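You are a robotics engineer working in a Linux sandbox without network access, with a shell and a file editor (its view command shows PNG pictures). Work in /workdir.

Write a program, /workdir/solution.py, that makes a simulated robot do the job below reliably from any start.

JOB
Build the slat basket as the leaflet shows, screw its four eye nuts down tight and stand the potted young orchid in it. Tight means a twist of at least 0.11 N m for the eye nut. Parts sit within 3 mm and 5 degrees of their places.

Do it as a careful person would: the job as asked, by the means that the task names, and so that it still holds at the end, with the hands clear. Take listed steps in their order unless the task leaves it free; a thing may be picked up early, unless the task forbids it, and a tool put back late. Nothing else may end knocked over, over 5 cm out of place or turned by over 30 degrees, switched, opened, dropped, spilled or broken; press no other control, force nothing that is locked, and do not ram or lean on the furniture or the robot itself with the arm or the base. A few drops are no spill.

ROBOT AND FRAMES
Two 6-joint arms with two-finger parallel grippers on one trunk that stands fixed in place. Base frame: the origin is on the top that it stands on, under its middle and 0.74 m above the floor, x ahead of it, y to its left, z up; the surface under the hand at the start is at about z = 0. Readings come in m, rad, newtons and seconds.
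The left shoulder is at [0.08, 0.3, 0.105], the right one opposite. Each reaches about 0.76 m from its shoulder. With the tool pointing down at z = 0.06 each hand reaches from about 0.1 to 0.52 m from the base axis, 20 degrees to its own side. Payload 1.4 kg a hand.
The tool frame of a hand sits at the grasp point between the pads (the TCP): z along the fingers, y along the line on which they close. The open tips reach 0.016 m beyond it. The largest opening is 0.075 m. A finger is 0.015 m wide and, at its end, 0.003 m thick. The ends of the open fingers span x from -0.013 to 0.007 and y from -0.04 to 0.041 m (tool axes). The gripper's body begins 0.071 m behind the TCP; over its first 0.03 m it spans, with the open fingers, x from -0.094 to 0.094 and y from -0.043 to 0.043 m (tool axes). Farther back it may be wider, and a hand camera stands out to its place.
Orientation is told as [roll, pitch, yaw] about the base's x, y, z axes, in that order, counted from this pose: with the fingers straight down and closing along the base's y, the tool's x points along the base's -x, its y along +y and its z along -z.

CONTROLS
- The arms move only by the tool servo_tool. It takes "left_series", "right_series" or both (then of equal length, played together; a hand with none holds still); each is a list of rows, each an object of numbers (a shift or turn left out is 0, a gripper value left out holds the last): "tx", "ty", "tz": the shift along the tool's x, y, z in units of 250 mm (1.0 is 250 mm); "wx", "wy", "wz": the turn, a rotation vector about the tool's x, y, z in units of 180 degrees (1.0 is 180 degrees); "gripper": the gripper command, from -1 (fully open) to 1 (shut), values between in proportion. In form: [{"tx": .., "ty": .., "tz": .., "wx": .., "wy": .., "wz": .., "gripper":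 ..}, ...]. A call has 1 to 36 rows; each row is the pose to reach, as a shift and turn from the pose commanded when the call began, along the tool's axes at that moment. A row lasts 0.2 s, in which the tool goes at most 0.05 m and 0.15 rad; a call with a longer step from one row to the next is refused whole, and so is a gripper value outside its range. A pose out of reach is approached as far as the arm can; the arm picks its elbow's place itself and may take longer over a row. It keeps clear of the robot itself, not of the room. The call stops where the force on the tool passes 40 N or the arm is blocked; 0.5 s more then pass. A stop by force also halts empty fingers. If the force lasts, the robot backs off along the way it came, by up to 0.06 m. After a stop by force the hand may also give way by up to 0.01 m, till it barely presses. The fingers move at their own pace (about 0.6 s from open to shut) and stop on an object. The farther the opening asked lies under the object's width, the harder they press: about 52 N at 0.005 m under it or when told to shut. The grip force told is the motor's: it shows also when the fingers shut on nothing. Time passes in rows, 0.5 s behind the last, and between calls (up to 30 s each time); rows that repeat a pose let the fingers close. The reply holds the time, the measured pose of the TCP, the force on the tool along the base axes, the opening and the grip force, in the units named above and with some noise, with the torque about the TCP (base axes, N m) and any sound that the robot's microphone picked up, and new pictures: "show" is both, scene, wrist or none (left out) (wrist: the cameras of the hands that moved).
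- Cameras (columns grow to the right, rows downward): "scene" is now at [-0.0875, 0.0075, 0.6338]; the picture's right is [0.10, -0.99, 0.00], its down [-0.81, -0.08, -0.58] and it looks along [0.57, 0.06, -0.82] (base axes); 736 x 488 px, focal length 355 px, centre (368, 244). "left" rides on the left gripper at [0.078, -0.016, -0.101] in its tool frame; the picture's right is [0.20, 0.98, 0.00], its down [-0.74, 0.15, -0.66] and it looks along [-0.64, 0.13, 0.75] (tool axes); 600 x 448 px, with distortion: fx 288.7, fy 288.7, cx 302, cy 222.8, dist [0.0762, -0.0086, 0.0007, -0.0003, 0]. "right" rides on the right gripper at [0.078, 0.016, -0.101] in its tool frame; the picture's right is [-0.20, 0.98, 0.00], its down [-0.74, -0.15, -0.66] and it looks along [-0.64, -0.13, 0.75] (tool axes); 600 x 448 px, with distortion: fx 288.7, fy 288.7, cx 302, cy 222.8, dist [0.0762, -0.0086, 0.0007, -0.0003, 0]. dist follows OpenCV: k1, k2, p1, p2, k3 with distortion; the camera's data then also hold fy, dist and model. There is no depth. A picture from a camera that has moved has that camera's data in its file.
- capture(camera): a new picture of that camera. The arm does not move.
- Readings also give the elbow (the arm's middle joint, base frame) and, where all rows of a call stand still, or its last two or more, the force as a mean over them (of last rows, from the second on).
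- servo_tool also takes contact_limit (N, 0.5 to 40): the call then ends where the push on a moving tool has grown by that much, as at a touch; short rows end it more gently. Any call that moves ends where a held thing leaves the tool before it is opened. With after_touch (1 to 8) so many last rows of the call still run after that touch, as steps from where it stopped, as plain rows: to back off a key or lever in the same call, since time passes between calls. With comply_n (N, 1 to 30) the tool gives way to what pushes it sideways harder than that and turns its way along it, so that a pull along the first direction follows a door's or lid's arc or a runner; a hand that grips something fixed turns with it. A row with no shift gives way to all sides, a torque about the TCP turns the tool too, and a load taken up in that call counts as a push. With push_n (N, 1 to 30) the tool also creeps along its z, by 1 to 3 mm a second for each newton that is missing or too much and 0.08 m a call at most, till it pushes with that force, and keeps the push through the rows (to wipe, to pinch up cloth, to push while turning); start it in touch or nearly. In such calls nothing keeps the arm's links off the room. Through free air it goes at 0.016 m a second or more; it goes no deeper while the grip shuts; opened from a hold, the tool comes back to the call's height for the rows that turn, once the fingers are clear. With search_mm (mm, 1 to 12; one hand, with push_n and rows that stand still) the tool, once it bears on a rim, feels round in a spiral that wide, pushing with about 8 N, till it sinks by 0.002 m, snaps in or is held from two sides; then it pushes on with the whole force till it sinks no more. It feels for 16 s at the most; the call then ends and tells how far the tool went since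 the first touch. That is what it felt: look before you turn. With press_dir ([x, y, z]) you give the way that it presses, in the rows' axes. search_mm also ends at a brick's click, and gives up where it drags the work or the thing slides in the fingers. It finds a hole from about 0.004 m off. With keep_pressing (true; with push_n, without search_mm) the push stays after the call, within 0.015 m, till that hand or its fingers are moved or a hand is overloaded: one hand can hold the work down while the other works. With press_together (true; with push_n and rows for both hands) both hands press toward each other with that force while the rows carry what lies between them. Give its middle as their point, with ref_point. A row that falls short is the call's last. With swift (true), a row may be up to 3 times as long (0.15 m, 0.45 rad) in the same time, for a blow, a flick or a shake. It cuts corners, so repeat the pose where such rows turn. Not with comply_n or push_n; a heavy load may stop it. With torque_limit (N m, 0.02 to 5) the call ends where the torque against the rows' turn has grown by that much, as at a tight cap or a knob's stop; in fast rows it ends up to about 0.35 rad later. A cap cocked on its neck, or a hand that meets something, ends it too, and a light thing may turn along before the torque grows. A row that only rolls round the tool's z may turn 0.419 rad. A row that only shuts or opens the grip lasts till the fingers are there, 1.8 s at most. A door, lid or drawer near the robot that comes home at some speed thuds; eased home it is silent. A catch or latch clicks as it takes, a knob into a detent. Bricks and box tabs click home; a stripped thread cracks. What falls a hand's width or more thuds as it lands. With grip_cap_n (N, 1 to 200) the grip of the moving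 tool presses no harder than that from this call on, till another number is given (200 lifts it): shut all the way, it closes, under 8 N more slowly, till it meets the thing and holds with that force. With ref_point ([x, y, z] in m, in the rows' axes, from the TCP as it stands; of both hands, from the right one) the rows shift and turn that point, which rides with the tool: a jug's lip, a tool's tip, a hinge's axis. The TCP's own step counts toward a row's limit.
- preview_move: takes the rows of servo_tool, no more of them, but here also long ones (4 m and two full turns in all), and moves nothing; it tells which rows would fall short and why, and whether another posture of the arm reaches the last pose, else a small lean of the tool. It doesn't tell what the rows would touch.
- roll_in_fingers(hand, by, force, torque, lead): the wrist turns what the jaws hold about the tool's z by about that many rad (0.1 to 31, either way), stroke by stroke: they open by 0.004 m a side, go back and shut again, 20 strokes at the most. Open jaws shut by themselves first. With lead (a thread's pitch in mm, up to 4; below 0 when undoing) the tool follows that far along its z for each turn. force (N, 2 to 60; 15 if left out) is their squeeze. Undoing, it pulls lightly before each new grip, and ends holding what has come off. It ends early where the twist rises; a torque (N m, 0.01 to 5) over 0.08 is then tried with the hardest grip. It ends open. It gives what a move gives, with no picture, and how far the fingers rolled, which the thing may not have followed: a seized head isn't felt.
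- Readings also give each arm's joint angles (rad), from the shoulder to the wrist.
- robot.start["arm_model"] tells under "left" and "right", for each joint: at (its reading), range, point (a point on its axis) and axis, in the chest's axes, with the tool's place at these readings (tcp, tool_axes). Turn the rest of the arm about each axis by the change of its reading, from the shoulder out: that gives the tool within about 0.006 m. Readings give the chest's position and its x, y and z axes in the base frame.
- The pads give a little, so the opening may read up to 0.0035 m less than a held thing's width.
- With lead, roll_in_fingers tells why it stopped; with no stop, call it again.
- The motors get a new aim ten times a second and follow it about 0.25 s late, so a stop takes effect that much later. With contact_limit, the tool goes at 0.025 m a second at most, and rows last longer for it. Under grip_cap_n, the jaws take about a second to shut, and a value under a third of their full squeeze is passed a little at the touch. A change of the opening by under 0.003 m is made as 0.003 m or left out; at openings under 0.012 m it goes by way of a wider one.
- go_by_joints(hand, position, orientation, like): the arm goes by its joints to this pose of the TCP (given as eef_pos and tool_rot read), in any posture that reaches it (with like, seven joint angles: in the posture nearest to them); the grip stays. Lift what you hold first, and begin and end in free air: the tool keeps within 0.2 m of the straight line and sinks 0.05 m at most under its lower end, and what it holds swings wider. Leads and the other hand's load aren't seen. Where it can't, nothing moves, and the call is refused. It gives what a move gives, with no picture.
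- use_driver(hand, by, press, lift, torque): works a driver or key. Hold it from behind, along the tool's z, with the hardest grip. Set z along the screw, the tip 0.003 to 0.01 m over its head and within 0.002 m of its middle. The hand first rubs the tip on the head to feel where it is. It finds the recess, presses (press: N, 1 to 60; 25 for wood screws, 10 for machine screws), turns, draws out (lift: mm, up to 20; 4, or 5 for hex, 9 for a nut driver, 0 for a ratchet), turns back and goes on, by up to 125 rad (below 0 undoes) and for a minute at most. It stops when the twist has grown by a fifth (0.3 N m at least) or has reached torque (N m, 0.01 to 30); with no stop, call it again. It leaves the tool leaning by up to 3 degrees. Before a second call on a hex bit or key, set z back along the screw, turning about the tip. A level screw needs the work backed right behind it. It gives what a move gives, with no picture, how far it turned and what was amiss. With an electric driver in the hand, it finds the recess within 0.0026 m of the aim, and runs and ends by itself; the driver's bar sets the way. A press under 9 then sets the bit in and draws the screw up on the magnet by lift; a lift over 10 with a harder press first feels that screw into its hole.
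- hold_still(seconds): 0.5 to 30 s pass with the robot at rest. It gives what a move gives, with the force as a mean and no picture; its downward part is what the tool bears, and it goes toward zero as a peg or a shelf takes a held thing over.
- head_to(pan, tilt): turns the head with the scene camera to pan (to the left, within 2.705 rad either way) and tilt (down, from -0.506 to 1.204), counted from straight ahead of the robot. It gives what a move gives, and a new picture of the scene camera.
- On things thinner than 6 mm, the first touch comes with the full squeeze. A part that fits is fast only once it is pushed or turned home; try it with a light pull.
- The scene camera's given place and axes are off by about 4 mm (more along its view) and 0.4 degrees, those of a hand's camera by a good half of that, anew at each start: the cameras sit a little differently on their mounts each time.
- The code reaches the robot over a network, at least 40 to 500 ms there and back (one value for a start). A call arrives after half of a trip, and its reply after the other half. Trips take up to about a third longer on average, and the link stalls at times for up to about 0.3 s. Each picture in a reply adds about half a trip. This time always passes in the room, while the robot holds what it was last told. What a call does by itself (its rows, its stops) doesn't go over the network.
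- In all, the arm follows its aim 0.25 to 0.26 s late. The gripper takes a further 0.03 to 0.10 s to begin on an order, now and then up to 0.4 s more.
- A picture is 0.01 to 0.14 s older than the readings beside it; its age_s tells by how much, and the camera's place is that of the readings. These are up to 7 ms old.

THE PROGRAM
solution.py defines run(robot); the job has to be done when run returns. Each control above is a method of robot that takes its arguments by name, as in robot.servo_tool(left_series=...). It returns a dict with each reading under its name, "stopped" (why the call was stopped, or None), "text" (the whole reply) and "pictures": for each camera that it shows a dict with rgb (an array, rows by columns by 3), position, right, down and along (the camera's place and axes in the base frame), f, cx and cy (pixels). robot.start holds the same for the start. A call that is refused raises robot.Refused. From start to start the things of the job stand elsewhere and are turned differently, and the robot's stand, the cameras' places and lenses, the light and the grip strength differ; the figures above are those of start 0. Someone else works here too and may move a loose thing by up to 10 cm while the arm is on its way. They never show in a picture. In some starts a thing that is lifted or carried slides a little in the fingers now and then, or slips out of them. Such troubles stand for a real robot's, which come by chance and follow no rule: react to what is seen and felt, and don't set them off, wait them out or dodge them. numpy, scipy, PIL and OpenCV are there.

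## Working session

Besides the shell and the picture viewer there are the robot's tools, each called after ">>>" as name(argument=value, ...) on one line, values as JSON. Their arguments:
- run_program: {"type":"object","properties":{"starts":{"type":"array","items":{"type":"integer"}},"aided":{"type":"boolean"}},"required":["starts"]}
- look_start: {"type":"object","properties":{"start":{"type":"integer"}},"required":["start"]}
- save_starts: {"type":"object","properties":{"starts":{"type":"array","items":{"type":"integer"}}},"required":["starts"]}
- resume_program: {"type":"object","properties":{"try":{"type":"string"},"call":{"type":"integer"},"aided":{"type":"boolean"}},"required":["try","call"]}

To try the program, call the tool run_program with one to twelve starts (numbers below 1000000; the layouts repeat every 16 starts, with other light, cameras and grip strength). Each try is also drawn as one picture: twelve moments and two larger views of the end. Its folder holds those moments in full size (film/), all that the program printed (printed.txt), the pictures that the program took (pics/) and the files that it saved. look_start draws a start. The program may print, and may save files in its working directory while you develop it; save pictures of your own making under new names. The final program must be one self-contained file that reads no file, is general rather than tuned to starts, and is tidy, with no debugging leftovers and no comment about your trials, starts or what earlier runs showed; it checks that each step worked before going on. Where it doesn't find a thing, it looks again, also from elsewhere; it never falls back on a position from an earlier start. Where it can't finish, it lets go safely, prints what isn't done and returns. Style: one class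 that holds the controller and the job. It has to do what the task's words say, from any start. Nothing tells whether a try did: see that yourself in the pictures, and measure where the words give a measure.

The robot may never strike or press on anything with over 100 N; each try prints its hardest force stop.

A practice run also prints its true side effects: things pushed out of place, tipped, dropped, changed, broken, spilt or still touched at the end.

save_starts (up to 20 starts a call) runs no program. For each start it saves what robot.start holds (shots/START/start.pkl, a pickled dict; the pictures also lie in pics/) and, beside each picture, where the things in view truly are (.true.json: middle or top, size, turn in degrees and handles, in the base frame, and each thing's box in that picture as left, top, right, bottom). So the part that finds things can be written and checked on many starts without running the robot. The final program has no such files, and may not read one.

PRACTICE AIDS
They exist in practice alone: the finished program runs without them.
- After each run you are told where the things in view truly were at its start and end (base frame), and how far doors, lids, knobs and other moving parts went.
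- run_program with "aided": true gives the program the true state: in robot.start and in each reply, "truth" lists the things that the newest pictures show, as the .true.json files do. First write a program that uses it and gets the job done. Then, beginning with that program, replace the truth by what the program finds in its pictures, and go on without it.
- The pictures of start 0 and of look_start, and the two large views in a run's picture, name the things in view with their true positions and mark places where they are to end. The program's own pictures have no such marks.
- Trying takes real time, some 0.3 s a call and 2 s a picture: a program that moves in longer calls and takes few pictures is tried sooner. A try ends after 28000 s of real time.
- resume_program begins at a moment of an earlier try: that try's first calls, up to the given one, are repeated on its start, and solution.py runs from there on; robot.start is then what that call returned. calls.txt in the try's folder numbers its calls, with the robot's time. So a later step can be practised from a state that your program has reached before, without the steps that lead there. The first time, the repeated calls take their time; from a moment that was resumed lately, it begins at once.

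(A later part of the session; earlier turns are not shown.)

>>> resume_program(try="009_start9", call=53, aided=true)

```text
start 9: the program ran to its end; ended at 401 s after 120 calls; force stops 0; side effects: none; picture: runs/022_start9/film.png
truly, at the start (base frame, m): slat basket floor middle [0.318, 0.162, 0.049], turned -86.0 degrees; dark slat middle [0.222, 0.396, 0.008], turned -9.0 degrees; dark slat middle [0.222, 0.302, 0.008], turned 159.0 degrees; pale slat middle [0.315, -0.005, 0.008], turned -56.0 degrees; pale slat middle [0.163, 0.153, 0.008], turned 17.0 degrees; dark slat middle [0.463, 0.366, 0.008], turned 82.0 degrees; dark slat middle [0.236, 0.49, 0.008], turned 13.0 degrees; pale slat middle [0.372, 0.312, 0.008], turned -123.0 degrees; pale slat middle [0.14, -0.033, 0.008], turned 156.0 degrees; potted young orchid middle [0.366, -0.266, 0.06], turned -27.0 degrees; eye nut middle [0.455, 0.134, 0.006], turned 154.0 degrees; eye nut middle [0.177, 0.229, 0.006], turned -105.0 degrees; eye nut middle [0.431, -0.125, 0.006], turned -80.0 degrees; eye nut middle [0.172, 0.04, 0.006], turned -5.0 degrees; slat basket leaflet middle [0.597, 0.113, 0.133], turned -91.0 degrees; blue mister middle [0.403, 0.562, 0.042], turned -90.0 degrees
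truly, at the end (base frame, m): slat basket floor middle [0.187, 0.205, 0.049], turned 134.0 degrees; dark slat middle [0.152, 0.243, 0.067], turned -137.0 degrees; dark slat middle [0.223, 0.168, 0.067], turned 44.0 degrees; pale slat middle [0.224, 0.241, 0.052], turned 133.0 degrees; pale slat middle [0.15, 0.17, 0.083], turned 134.0 degrees; dark slat middle [0.152, 0.242, 0.038], turned -136.0 degrees; dark slat middle [0.222, 0.167, 0.037], turned -136.0 degrees; pale slat middle [0.15, 0.169, 0.053], turned -46.0 degrees; pale slat middle [0.224, 0.241, 0.082], turned -47.0 degrees; potted young orchid middle [0.366, -0.266, 0.06], turned -27.0 degrees; eye nut middle [0.455, 0.134, 0.006], turned 154.0 degrees; eye nut middle [0.219, 0.276, 0.006], turned -158.0 degrees; eye nut middle [0.431, -0.125, 0.006], turned -80.0 degrees; eye nut middle [0.261, 0.203, 0.108], turned 82.0 degrees; slat basket leaflet middle [0.597, 0.113, 0.133], turned -91.0 degrees; red dripper middle [0.299, 0.562, 0.027], turned -90.0 degrees
```

```bash
cd /workdir; R=$(ls -d runs/* | tail -1); sed -n '1,/=====/p' $R/out.txt | grep " on \|holes\|miss" | cut -c1-100; sed -n '/=====/,$p' $R/out.txt | grep -v miss | cut -c1-300 | tail -n +20
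```

```text
    holes off [ -2.4  -0.4 104.3  -3.2  -0.4 103.7]
    miss [-0.06 -0.06 -0.08] [-0.38  0.28 -1.37]
62 on tool [319.5 212.1 105.5] err [-0.1  0.2 -0.1] [0.7 0.6 1.2] F [-0.3, 0.8, 0.0] T [-0.03, 0.0, 
    holes off [-0.   1.2 87.4  0.1  1.2 87. ]
missed
    holes off [  1.8   1.2 104.6   2.3   1.2 104.1]
    miss [-0.04  0.02 -0.23] [ 0.02 -0.43 -0.36]
80 on tool [326.  109.4 106.7] err [-0.3 -0.1  0.1] [ 1.4 -0.8  2.5] F [-0.1, 0.6, -0.2] T [0.05, -0
    holes off [ 0.2 -0.  88.  -0.4 -0.  88.4]
    holes off [  2.6  -0.7 101.4   2.6  -1.5 102.2]
    miss [ 0.03 -0.2   0.04] [ 0.01  0.22 -1.91]
92 on tool [373.3 161.9 107.7] err [-0.1 -0.1 -0.1] [ 1.3 -0.7 -0.2] F [0.6, -0.1, -0.1] T [0.01, 0.
    holes off [ 0.7  0.7 85.3  0.7  0.6 86.3]
    holes off [ -1.1  -2.5 103.9  -1.1  -2.7 104.4]
    miss [0.15 0.26 0.19] [ 0.45  0.29 -1.49]
105 on tool [269.7 158.4 108. ] err [ 0.1 -0.  -0.1] [0.9 0.8 0.8] F [0.4, -1.7, -0.1] T [0.02, -0.0
    holes off [ 0.7  0.9 86.2  0.7  0.6 86.5]
(array([-0.0205,  0.2084,  2.1431,  0.4481,  0.9006,  1.1628]), array(0.6353))
126 above tool [405.8 397.5  35.9] err [-0.1  0.3  0.1] [-0.7 -0.7 -0.7] F [0.4, -0.1, 0.1] T [0.0, 0.05, 0.01] w 0.0251 53.0 t 269.5 
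[([0.177, 0.229, 0.006], -105.0, 103, {}), ([0.431, -0.125, 0.006], -80.0, 103, {}), ([0.404, 0.408, 0.025], 163.0, 17, {})]
    held n101 e0.68 c0.92 s10.2 [ 0.79 -3.75  0.74] [ 0.25 -4.39 -0.87]
127 touch tool [407.2 400.8  31.8] err [0. 0. 0.] [0. 0. 0.] F [-2.0, 0.0, 0.3] T [0.02, -0.04, 0.03] w 0.0251 52.7 t 273.1 ["stopped in row 12 (left hand): the force on the tool changed by as much as was asked; the commanded pose now lies on the row's line, as far along as the tool got"]
[([0.177, 0.229, 0.006], -105.0, 103, {}), ([0.431, -0.125, 0.006], -80.0, 103, {}), ([0.405, 0.41, 0.02], 163.0, 17, {})] [0.4098 0.4082 0.0026]
[([0.177, 0.229, 0.006], -105.0, 103, {}), ([0.431, -0.125, 0.006], -80.0, 103, {}), ([0.405, 0.405, 0.018], 162.0, 0, {})]
[([0.177, 0.229, 0.006], -105.0, 103, {}), ([0.431, -0.125, 0.006], -80.0, 103, {}), ([0.405, 0.405, 0.018], 162.0, 0, {})]
    standing n121 e0.74 c0.94 s1.3 [-0.01  0.06 -3.49] [ 1.03 -5.48 -0.13]
    top n98 e0.85 c0.97 s1.4 [ 0.13 -0.1  -0.43] [-2.08 -0.83  0.84]
133 down tool [409.3 403.1  29.2] err [-0.1  0.1 -0. ] [ 0.3 -0.5 -1.1] F [-0.2, 0.5, -0.4] T [-0.02, 0.0, 0.02] w 0.03 0.1 t 287.2 
134 shut tool [409.4 402.8  28.8] err [-0.1  0.1 -0. ] [ 0.4 -0.8 -1.5] F [-0.6, -0.4, 1.8] T [0.01, 0.0, -0.03] w 0.0049 52.9 t 289.7 
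    held n24 e0.88 c0.97 s0.8 [-0.52 -0.97 -0.28] [ 0.2  -0.97 -0.56]
    held n25 e0.88 c0.96 s0.1 [ 0.   -0.59  0.1 ] [-0.06 -0.11  0.28]
[([0.455, 0.134, 0.006], 154.0, 103, {}), ([0.177, 0.229, 0.006], -105.0, 103, {}), ([0.431, -0.125, 0.006], -80.0, 103, {}), ([0.405, 0.404, 0.125], 162.0, 0, {})]
    rel [-0.1  -1.68  0.14] [ 0.19 -0.28 -1.22]
    held n26 e0.92 c0.84 s0.1 [-0.03 -0.08 -0.29] [ 0.07 -0.19  0.19]
    basket n261 e0.85 c0.89 s18.1 [ 0.08  0.27 -1.78] [-1.58 -6.17 -1.36]
    nut off [ -5.7  -0.4 104.1] 0.30301120593481096
    held n26 e0.88 c0.83 s0.2 [-0.25  0.25 -0.13] [ 0.05 -0.18  0.25]
    basket n274 e0.86 c0.88 s0.3 [-0.02  0.07 -0.08] [-0.35  0.05  0.15]
    nut off [ -0.6  -0.4 100.8] 0.5545212764534894
141 on tool [266.3 207.9 122.8] err [0. 0. 0.] [0. 0. 0.] F [0.3, -1.0, 0.8] T [0.19, -0.04, 0.03] w 0.0049 53.0 t 308.6 ["stopped in row 4 (left hand): the force on the tool changed by as much as was asked; the commanded pose now lies on the row's line, as far along as the tool got"]
    held n26 e0.85 c0.80 s0.1 [ 0.29  0.16 -0.11] [0.06 0.07 0.21]
    basket n270 e0.81 c0.88 s11.6 [-0.64  0.09  0.57] [0.75 0.71 0.98]
    nut off [-0.3 -0.3 95.6] 0.9877470024058318
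[([0.177, 0.229, 0.006], -105.0, 103, {}), ([0.431, -0.125, 0.006], -80.0, 103, {}), ([0.263, 0.208, 0.113], -100.0, 1, {})]
142 turned 0 tool [265.8 206.8 123.6] err [ 0.7 -0.3  0.1] [-1.2  1.5  2.2] F [0.2, 3.1, 4.2] T [-0.51, -0.02, 0.06] w 0.0049 52.9 t 314.3 
      [([0.262, 0.207, 0.113], 81.0, 1, {})] [([0.315, 0.157, 0.049], -89.0, 0, {})]
143 again tool [265.3 207.4 122. ] err [-0.1 -0.1 -0.1] [-0.8 -0.7  0.6] F [1.6, 0.3, 3.9] T [0.1, 0.17, -0.01] w 0.0049 52.7 t 318.2 
144 turned 1 tool [265.8 207.1 122.5] err [ 0.4 -0.2  0.1] [-1.2  1.7  1.5] F [1.3, 1.4, 3.1] T [-0.41, -0.02, 0.06] w 0.0049 52.6 t 320.9 
      [([0.262, 0.206, 0.112], -99.0, 0, {})] [([0.315, 0.156, 0.049], -89.0, 0, {})]
145 again tool [264.4 207.5 121.5] err [-0.1 -0.3 -0.1] [-1.7 -0.6  0.5] F [1.5, 1.1, 4.7] T [0.13, 0.21, 0.02] w 0.0049 53.3 t 324.4 
146 turned 2 tool [265.7 206.  122. ] err [ 0.4 -0.2  0.3] [-1.3  0.6  1.4] F [1.3, 1.3, 3.6] T [-0.27, 0.08, 0.05] w 0.0049 53.4 t 327.0 
      [([0.262, 0.206, 0.112], 81.0, 0, {})] [([0.315, 0.156, 0.049], -89.0, 0, {})]
147 again tool [264.2 206.8 121.5] err [-0.1 -0.1 -0.1] [-1.9 -1.3  0.9] F [-0.1, 0.7, 2.9] T [0.02, 0.22, -0.01] w 0.0049 52.8 t 330.6 
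148 turned 3 tool [265.6 206.1 121.7] err [ 0.4 -0.1  0.3] [-1.4  0.7  1.5] F [1.1, 0.4, 4.8] T [-0.31, 0.11, 0.03] w 0.0049 52.4 t 333.0 
      [([0.261, 0.206, 0.111], -99.0, 0, {})] [([0.315, 0.156, 0.049], -88.0, 0, {})]
149 again tool [265.2 207.3 121.1] err [0.  0.1 0.1] [-0.9 -0.8  0.9] F [1.5, 0.0, 1.9] T [-0.01, 0.16, 0.03] w 0.0049 52.9 t 337.1 
150 turned 4 tool [266.3 205.4 121.7] err [ 0.5 -0.1  0.3] [-0.7  0.1  1.9] F [0.3, 1.0, 2.6] T [-0.29, 0.04, 0.04] w 0.0049 52.7 t 339.6 
      [([0.262, 0.206, 0.111], 81.0, 0, {})] [([0.316, 0.156, 0.049], -88.0, 0, {})]
151 again tool [264.9 207.4 120.7] err [-0.  -0.3 -0.3] [-1.2 -0.7  0.9] F [2.3, -1.0, 0.4] T [0.06, 0.17, 0.05] w 0.0049 53.2 t 343.1 
152 turned 5 tool [266.  206.2 121.1] err [0.1 0.3 0.5] [-1.   0.8  1.8] F [0.5, -0.6, 0.4] T [-0.06, -0.18, 0.04] w 0.0049 52.7 t 345.6 
      [([0.262, 0.206, 0.111], -99.0, 0, {})] [([0.316, 0.156, 0.049], -88.0, 0, {})]
153 again tool [265.2 208.1 120.1] err [-0.1 -0.  -0.4] [-0.9 -0.   0.7] F [1.0, -0.5, 0.1] T [0.06, 0.11, 0.03] w 0.0049 53.3 t 349.2 
154 turned 6 tool [265.5 204.6 120.7] err [ 0.5 -0.   0.3] [-1.5 -0.7  1.7] F [0.3, 0.6, 2.2] T [-0.32, 0.06, 0.05] w 0.0049 52.4 t 351.8 
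      [([0.261, 0.206, 0.11], 81.0, 0, {})] [([0.315, 0.156, 0.049], -88.0, 0, {})]
155 again tool [264.6 207.6 120.4] err [ 0.  -0.  -0.3] [-1.5 -0.5  1.4] F [2.8, 0.7, 0.8] T [0.02, 0.16, 0.01] w 0.0049 52.8 t 355.5 
156 turned 7 tool [265.2 204.5 120.6] err [ 0.  -0.   0.4] [-1.8 -0.9  2. ] F [-2.6, -1.6, 4.3] T [0.1, -0.1, 0.01] w 0.0049 53.1 t 358.0 
      [([0.261, 0.206, 0.11], -99.0, 0, {})] [([0.315, 0.156, 0.049], -88.0, 0, {})]
157 again tool [264.6 207.7 119.6] err [-0.  -0.3 -0.4] [-1.5 -0.4  1. ] F [0.6, -0.6, 0.9] T [0.05, 0.18, -0.03] w 0.0049 52.7 t 361.7 
158 turned 8 tool [265.5 205.7 119.9] err [ 0.2 -0.3  0.1] [-1.5  0.3  1.7] F [1.1, 0.4, 2.4] T [-0.11, 0.13, 0.02] w 0.0049 53.2 t 364.4 
      [([0.262, 0.206, 0.109], 81.0, 0, {})] [([0.315, 0.156, 0.049], -89.0, 0, {})]
159 again tool [264.9 206.9 119. ] err [ 0.1 -0.1 -0. ] [-1.2 -1.2  0.8] F [1.3, -0.5, 2.5] T [0.09, 0.19, 0.02] w 0.0049 53.3 t 368.0 
160 turned 9 tool [265.  205.4 119.8] err [ 0.5 -0.2  0.3] [-2.   0.1  2. ] F [1.1, 1.3, 2.7] T [-0.38, 0.04, 0.04] w 0.0049 53.1 t 370.6 
      [([0.261, 0.205, 0.11], -99.0, 0, {})] [([0.314, 0.155, 0.049], -89.0, 0, {})]
161 again tool [264.1 206.8 118.8] err [-0.1 -0.2 -0.3] [-2.  -1.3  1. ] F [0.7, 0.5, 2.6] T [0.08, 0.2, 0.0] w 0.0049 52.5 t 374.4 
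162 turned 10 tool [264.9 205.1 118.8] err [0.1 0.3 0.4] [-2.1 -0.3  1.5] F [-0.9, -0.6, 2.2] T [0.05, -0.22, 0.03] w 0.0049 52.9 t 376.9 
      [([0.261, 0.206, 0.109], 81.0, 0, {})] [([0.314, 0.155, 0.049], -88.0, 0, {})]
163 again tool [264.1 206.7 118.4] err [ 0.1  0.3 -0.2] [-2.  -1.4  1. ] F [0.0, -0.5, 1.2] T [0.03, 0.04, 0.0] w 0.0049 53.0 t 380.6 
164 turned 11 tool [264.8 205.8 118.4] err [0.2 0.2 0.6] [-2.2  0.4  1.4] F [1.0, -2.1, 2.4] T [0.01, 0.01, 0.09] w 0.0049 53.2 t 383.1 
      [([0.261, 0.206, 0.108], -98.0, 0, {})] [([0.307, 0.149, 0.049], -96.0, 0, {})]
165 again tool [264.3 206.9 118.1] err [-0.  -0.2  0. ] [-1.8 -1.2  1.1] F [1.3, 1.0, 2.7] T [0.06, 0.18, 0.02] w 0.0049 53.3 t 386.6 
166 turned 12 tool [263.9 206.2 118.4] err [0. 0. 0.] [0. 0. 0.] F [-1.5, 0.0, 0.8] T [0.02, 0.01, -0.08] w 0.0049 52.8 t 390.5 ['stopped in row 8 (left hand): the torque grew by the amount asked; the commanded pose is now the measured one']
      [([0.26, 0.205, 0.108], 91.0, 0, {})] [([0.187, 0.197, 0.049], 141.0, 0, {})]
167 rest tool [264.1 206.1 118.4] err [ 0.1 -0.1 -0.1] [0.2 0.  0. ] F [-0.2, 0.3, -0.5] T [0.06, -0.05, -0.02] w 0.0049 53.9 t 392.2 
      [([0.26, 0.205, 0.108], 91.0, 0, {})] [([0.187, 0.197, 0.049], 141.0, 0, {})]
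168 more tool [263.8 205.  118.8] err [ 0.2 -0.   0.9] [-0.1 -1.1  0.3] F [1.7, 0.6, 0.6] T [-0.24, 0.02, -0.07] w 0.0049 53.0 t 393.5 
      [([0.26, 0.205, 0.108], 89.0, 0, {})] [([0.187, 0.199, 0.049], 140.0, 0, {})]
169 more tool [263.6 204.2 118.8] err [ 0.2 -0.2  0.9] [-0.3 -1.8  0.3] F [0.2, -0.6, -0.4] T [0.07, -0.21, 0.0] w 0.0049 53.2 t 394.8 
      [([0.26, 0.204, 0.108], 86.0, 0, {})] [([0.186, 0.202, 0.049], 137.0, 0, {})]
170 more tool [264.1 204.1 118.9] err [-0.1 -0.2  0.8] [ 0.2 -1.8  0.3] F [1.9, -2.1, 0.2] T [0.21, -0.07, 0.14] w 0.0049 52.9 t 396.0 
      [([0.26, 0.204, 0.108], 83.0, 0, {})] [([0.187, 0.205, 0.049], 134.0, 0, {})]
171 more tool [264.  203.9 119. ] err [-0.1 -0.2  2.3] [ 0.1 -2.   0.4] F [-1.0, -0.9, 0.7] T [0.3, -0.13, 0.37] w 0.0049 53.2 t 397.3 
      [([0.261, 0.203, 0.108], 83.0, 0, {})] [([0.187, 0.205, 0.049], 133.0, 0, {})]
172 open tool [263.4 204.3 119. ] err [-0.1 -0.2  0.7] [-0.5 -1.6  0.3] F [0.5, 0.7, 1.2] T [0.0, 0.0, 0.02] w 0.0378 0.0 t 399.0 
      [([0.261, 0.203, 0.108], 82.0, 0, {})] [([0.187, 0.205, 0.049], 134.0, 0, {})]
      [([0.261, 0.203, 0.108], 82.0, 0, {})] [([0.187, 0.205, 0.049], 134.0, 0, {})]
```

```bash
cd /workdir; wc -l src/*.py dev/*.py solution.py; ls runs | tail -5
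```

```text
   36 src/_head.py
  259 src/a_geometry.py
  179 src/b_vision.py
  156 src/m_arm.py
    9 dev/build.py
  636 dev/core.py
   23 dev/dbg.py
  254 dev/exp.py
   52 dev/geo.py
   83 dev/lib.py
   43 solution.py
 1730 total
018_start9
019_start9
020_start9
021_start9
022_start9
```

```bash
cd /workdir; cat src/_head.py src/a_geometry.py
```

```text
"""Build the slat basket, screw its eye nuts down and stand the orchid in it."""
import itertools
from types import SimpleNamespace

import cv2
import numpy as np
from numpy.linalg import inv, norm
from scipy.optimize import least_squares
from scipy.spatial.transform import Rotation

# The kit, in metres.
LENGTH, WIDTH, LAYER = 0.134, 0.016, 0.015
PITCH, ROD_TOP = 0.104, 0.097
RODS = np.array([(-1, -1), (-1, 1), (1, 1), (1, -1)]) * PITCH / 2
COLLAR, COLLAR_HEIGHT = 0.0173, 0.0083
EYE_HEIGHT, EYE_RADIUS, EYE_WIRE = 0.0226, 0.01055, 0.00245
NOTHING, PALE, DARK, BRASS, CLAY = range(5)

EYE = np.eye(3)
UP = EYE[2]
DOWN = np.diag([-1.0, 1.0, -1.0])  # the tool pointing down and closing along y
SKIN = 0.0002  # shapes hide what lies this far inside their surface
EDGE_NOISE = 0.6  # pixels

# The hands, in the tool's frame.
HANDS = ('left', 'right')
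WIDEST, TIP = 0.075, 0.016
FINGER = np.array([(0.006, 0, 0.0165), (0.006, 0.003, 0.0165), (-0.003, 0, 0.0165), (-0.003, 0.003, 0.0165),
                   (0.007, 0.006, -0.012), (-0.03, 0, -0.014), (0.007, 0.025, -0.05), (0.007, 0.025, -0.075),
                   (0.007, 0, -0.075), (-0.07, 0, -0.055), (-0.07, 0.025, -0.06), (-0.07, 0, -0.075)])
RAIL = np.array(list(itertools.product((-0.08, 0.007), (-0.05, 0.05), (-0.062, -0.1))))

# How far an arm may be from its readings: joint zeros, sag, camera mount (standard deviations),
# and the play of its joints from one pose to the next.
ERROR_SIZES = np.r_[[0.02] * 3, [0.04] * 3, [0.03] * 4, [0.004] * 3, [0.0016] * 3]
PLAY = np.array([0.0025, 0.001, 0.001, 0.002, 0.002, 0.002])
# ---------------------------------------------------------------- poses

def turn(vector):
    """Rotation matrix (or a stack of them) of a rotation vector."""
    return Rotation.from_rotvec(vector).as_matrix()


def rotvec(matrix):
    return Rotation.from_matrix(matrix).as_rotvec()


def about(axis, angle):
    """Rotation about the x, y or z axis (0, 1, 2); the angle may be an array."""
    angle = np.asarray(angle, float)
    i, j = (axis + 1) % 3, (axis + 2) % 3
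    matrix = np.zeros(angle.shape + (3, 3))
    matrix[..., axis, axis] = 1
    matrix[..., i, i] = matrix[..., j, j] = np.cos(angle)
    matrix[..., j, i] = np.sin(angle)
    matrix[..., i, j] = -np.sin(angle)
    return matrix


def frame(rotation=EYE, origin=(0, 0, 0)):
    """4 x 4 pose (or a stack of them)."""
    rotation, origin = np.asarray(rotation, float), np.asarray(origin, float)
    pose = np.zeros(np.broadcast_shapes(rotation.shape[:-2], origin.shape[:-1]) + (4, 4))
    pose[..., :3, :3], pose[..., :3, 3], pose[..., 3, 3] = rotation, origin, 1
    return pose


def flat(x, y, yaw=0.0, z=0.0):
    return frame(about(2, yaw), (x, y, z))


def yaw_of(pose):
    return np.arctan2(pose[1, 0], pose[0, 0])


def tilt_of(pose):
    return np.arccos(np.clip(pose[2, 2], -1, 1))


def wrap(angle, period=2 * np.pi):
    return (angle + period / 2) % period - period / 2


def unit(vectors):
    return vectors / np.maximum(norm(vectors, axis=-1, keepdims=True), 1e-12)


def place(pose, points):
    """Points given in a frame, in the frame's parent."""
    return np.asarray(points) @ np.swapaxes(pose[..., :3, :3], -1, -2) + (
        pose[..., None, :3, 3] if pose.ndim > 2 else pose[:3, 3])


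def nudge(pose, step):
    """The pose turned about its own origin by step[:3] and shifted by step[3:] (base axes)."""
    step = np.asarray(step, float)
    return frame(turn(step[..., :3]) @ pose[:3, :3], pose[:3, 3] + step[..., 3:])


def offset(pose, target):
    """The step that nudges the pose onto the target."""
    return np.r_[rotvec(target[:3, :3] @ pose[:3, :3].T), target[:3, 3] - pose[:3, 3]]


def raised(pose, height):
    return frame(pose[:3, :3], pose[:3, 3] + height * UP)


def spread(tilt, yaw, side, height):
    """Covariance of a step, from its standard deviations."""
    return np.diag(np.square([tilt, tilt, yaw, side, side, height]))


# ---------------------------------------------------------------- arms

def arm_geometry(start, hand):
    """Link vectors and joint ranges of an arm, with the same signs for both arms."""
    model = start['arm_model'][hand]
    used = [0, 1, 3, 4, 5, 6]
    axes = np.array(model['axis'])[used]
    sign = np.sign([axes[0, 2], 1, 1, 1, axes[4, 0], axes[5, 2]])
    zero = np.array([0, 0, 0, 0, np.pi / 2, 0])
    at = (np.array(model['at'])[used] - zero) * sign
    limits = np.sort((np.array(model['range'])[used] - zero[:, None]) * sign[:, None], axis=1)
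    chest = np.array(start['chest position'])
    points = np.array(model['point'])[used] + chest
    wrist = points[5] + axes[5] * np.dot(points[4] - points[5], axes[5])
    base = points[0] * [1, 1, 0]
    chain = (np.array([points[1], points[2], points[3], wrist]) - base) @ about(2, at[0])
    pitch = np.cumsum(at[1:4])
    links = [chain[0]] + [(chain[i + 1] - chain[i]) @ about(1, pitch[i]) for i in range(3)]
    tool = np.array(model['tool_axes']) @ (np.array(model['tcp']) + chest - wrist)
    return SimpleNamespace(base=base, links=np.array(links) * [1, 0, 1], tool=tool, limits=limits)


def forward(arm, angles):
    """Tool pose and the places of shoulder, elbow, forearm's end and wrist."""
    angles = np.asarray(angles, float)
    swing = about(2, angles[..., 0])
    pitch = np.cumsum(angles[..., 1:4], axis=-1)
    points = [arm.base + swing @ arm.links[0]]
    for i in range(3):
        points.append(points[-1] + swing @ about(1, pitch[..., i]) @ arm.links[i + 1])
    rotation = (swing @ about(1, pitch[..., 2] - np.pi) @ about(0, angles[..., 4])
                @ about(2, angles[..., 5]) @ DOWN)
    return frame(rotation, points[-1] + rotation @ arm.tool), np.stack(points, axis=-2)


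def inverse(arm, pose):
    """Joint angles (elbow up) and their least distance from a limit; below 0 out of reach."""
    rotation = pose[..., :3, :3]
    wrist = pose[..., :3, 3] - rotation @ arm.tool - arm.base
    swing = np.arctan2(wrist[..., 1], wrist[..., 0])
    rest = about(2, -swing) @ rotation @ DOWN
    lean = -np.arcsin(np.clip(rest[..., 1, 2], -1, 1))
    roll = np.arctan2(rest[..., 1, 0], rest[..., 1, 1])
    pitch = np.arctan2(rest[..., 0, 2], rest[..., 2, 2]) + np.pi
    shoulder, upper, fore, last = arm.links[:, 0] + 1j * arm.links[:, 2]
    span = np.hypot(wrist[..., 0], wrist[..., 1]) + 1j * wrist[..., 2] - shoulder - last * np.exp(-1j * pitch)
    cosine = (abs(span) ** 2 - abs(upper) ** 2 - abs(fore) ** 2) / (2 * abs(upper) * abs(fore))
    bend = np.arccos(np.clip(cosine, -1, 1))
    elbow = wrap(bend + np.angle(fore / upper) - np.pi / 2) + np.pi / 2
    lift = -np.angle(span / (upper + fore * np.exp(-1j * elbow)))
    angles = np.stack([swing, lift, elbow, wrap(pitch - lift - elbow), lean, roll], axis=-1)
    margin = np.minimum(angles - arm.limits[:, 0], arm.limits[:, 1] - angles).min(axis=-1)
    return angles, np.where(abs(cosine) < 0.95, margin, -1.0)


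def true_angles(arm, angles, errors):
    """Where the joints are when the motors read these angles: zero errors and sag under weight."""
    tool, points = forward(arm, angles)
    hand = tool[..., :3, 3] - tool[..., :3, :3] @ arm.tool * 0.7
    outward = about(2, angles[..., 0])[..., :, 0]
    levers = np.einsum('...ij,...j->...i', hand[..., None, :] - points[..., :3, :], outward)
    true = angles + errors[:6]
    true[..., 1:4] += errors[6:9] * (levers - [0.3, 0.25, 0.0])
    true[..., 4] -= errors[9] * np.sin(angles[..., 4])
    return true


def camera_pose(arm, angles, errors):
    mount = nudge(arm.mount, errors[10:16])
    return forward(arm, true_angles(arm, angles, errors))[0] @ mount


# ---------------------------------------------------------------- shapes

def solid(boxes=(), drums=(), hoops=(), holes=()):
    """A shape of boxes (middle, half size, colour), upright drums (x, y, bottom, top, radius,
    colour), hoops in the x-z plane (height, radius, wire radius, colour) and painted holes."""
    shape = SimpleNamespace(boxes=[(np.array(c, float), np.array(h, float), k) for c, h, k in boxes],
                            drums=list(drums), hoops=list(hoops))
    edges = [np.zeros((0, 12))]
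    for middle, half, _ in shape.boxes:
        for a in range(3):
            b, c = (a + 1) % 3, (a + 2) % 3
            along = np.linspace(-1, 1, max(3, round(half[a] / 0.003))) * (half[a] - 0.003)
            for first, second in itertools.product((EYE[b], -EYE[b]), (EYE[c], -EYE[c])):
                points = middle + (first + second) * half + along[:, None] * EYE[a]
                edges.append(np.c_[points, np.tile(np.r_[EYE[a], first, second], (len(along), 1))])
    circles = [(x, y, z, r, face * UP, 1) for x, y, low, high, r, _ in drums if r > 0.005
               for z, face in ((low, -1), (high, 1))]
    circles += [(x, y, z, r, face * UP, 0) for x, y, z, r, face in holes]
    for x, y, z, radius, face, wall in circles:
        ring = about(2, np.linspace(0, 2 * np.pi, 12 + int(radius / 0.0006), endpoint=False))
        edges.append(np.c_[[x, y, z] + radius * ring[:, :, 0], ring[:, :, 1],
                           np.tile(face, (len(ring), 1)), ring[:, :, 0] * wall])
    wires = [np.zeros((0, 7))]
    for x, y, low, high, radius, _ in drums:
        heights = np.linspace(low + 0.001, high - 0.001, max(4, round((high - low) / 0.003)))
        wires.append([[x, y, z, 0, 0, 1, radius] for z in heights])
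    shape.beads = []
    for height, radius, wire, colour in hoops:
        ring = about(1, np.linspace(0, 2 * np.pi, 40, endpoint=False))
        centres = height * UP + radius * ring[:, :, 0]
        wires.append(np.c_[centres, ring[:, :, 2], np.full(len(ring), wire)])
        shape.beads.append((centres, wire, colour))
    shape.edges, shape.wires = np.vstack(edges), np.vstack(wires)
    return shape


def cast(shape, eye, points):
    """For the rays from the eye through the points: how far each gets (1 at its point), and the
    colour that it meets."""
    rays = points - eye
    rays = np.where(abs(rays) < 1e-9, 1e-9, rays)
    reach, colours = np.full(len(rays), np.inf), np.full(len(rays), NOTHING)

    def meet(enter, leave, colour):
        nearer = (enter < leave) & (enter > 0) & (enter < reach)
        reach[nearer], colours[nearer] = enter[nearer], colour

    for middle, half, colour in shape.boxes:
        ends = np.array([middle - half + SKIN - eye, middle + half - SKIN - eye])[:, None] / rays
        meet(ends.min(0).max(1), ends.max(0).min(1), colour)
    for x, y, low, high, radius, colour in shape.drums:
        to_axis, square = np.array([x, y]) - eye[:2], (rays[:, :2] ** 2).sum(1)
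        nearest = rays[:, :2] @ to_axis / square
        half = np.sqrt(np.maximum(nearest ** 2 - (to_axis @ to_axis - (radius - SKIN) ** 2) / square, 0))
        ends = np.array([[low + SKIN - eye[2]], [high - SKIN - eye[2]]]) / rays[:, 2]
        meet(np.maximum(nearest - half, ends.min(0)), np.minimum(nearest + half, ends.max(0)), colour)
    for centres, radius, colour in shape.beads:
        square = (rays ** 2).sum(1)[:, None]
        nearest = rays @ (centres - eye).T / square
        half = nearest ** 2 - (((centres - eye) ** 2).sum(1) - (radius - SKIN) ** 2) / square
        meet(np.where(half > 0, nearest - np.sqrt(abs(half)), np.inf).min(1), np.inf, colour)
    return reach, colours


def outline(shape, eye):
    """Points and tangents of the edges and contours that can be seen from the eye."""
    points, tangents, first, second = np.split(shape.edges, 4, axis=1)
    sight = unit(eye - points)
    facing = np.array([(sight * first).sum(1), (sight * second).sum(1)])
    least = np.where(second.any(1), facing.min(0), facing[0] - 0.15)
    keep = (facing.max(0) > 0) & ((least > 0.15) | (least < 0) & second.any(1))
    centres, along, radius = shape.wires[:, :3], shape.wires[:, 3:6], shape.wires[:, 6:]
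    across = np.cross(along, eye - centres)
    aside = radius / np.maximum(norm(across, axis=1, keepdims=True), radius)
    side, toward = unit(across) * np.sqrt(1 - aside ** 2), np.cross(unit(across), along) * aside
    points = np.vstack([points[keep], centres + radius * (toward + side), centres + radius * (toward - side)])
    tangents = np.vstack([tangents[keep], along, along])
    seen = cast(shape, eye, points)[0] > 0.998
    return points[seen], tangents[seen]


def slat_shape(colour):
    holes = [(side * PITCH / 2, 0, face * LAYER / 2, 0.003, face) for side in (-1, 1) for face in (-1, 1)]
    return solid([((0, 0, 0), (LENGTH / 2, WIDTH / 2, LAYER / 2), colour)], holes=holes)


def basket_shape(seats=(), nuts=()):
    """The floor with its rods, slats in the given seats and nuts at the given (rod, height)."""
    half = np.array([LENGTH, WIDTH, LAYER]) / 2
    boxes = [((0, i * PITCH / 4, 1.5 * LAYER), half, PALE) for i in range(-2, 3)]
    for layer, side in [(-2, -1), (-2, 1), *seats]:
        boxes.append((seat_pose(layer, side)[:3, 3], half if layer % 2 else half[[1, 0, 2]], layer_colour(layer)))
    drums = [(x, y, 2 * LAYER, ROD_TOP - 0.002, 0.0024, BRASS) for x, y in RODS]
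    drums += [(*RODS[rod], z, z + COLLAR_HEIGHT, COLLAR / 2, BRASS) for rod, z in nuts]
    return solid(boxes, drums)


def layer_colour(layer):
    return PALE if layer % 2 else DARK


def seat_pose(layer, side):
    """Where a slat belongs, in the floor's frame; layer 0 lies on the floor's boards."""
    z = (layer + 2.5) * LAYER
    return flat(0, side * PITCH / 2, 0, z) if layer % 2 else flat(side * PITCH / 2, 0, np.pi / 2, z)


def nut_shape():
    return solid(drums=[(0, 0, 0, COLLAR_HEIGHT, COLLAR / 2, BRASS)],
                 hoops=[(EYE_HEIGHT, EYE_RADIUS, EYE_WIRE, BRASS)], holes=[(0, 0, 0, 0.0037, -1)])
```

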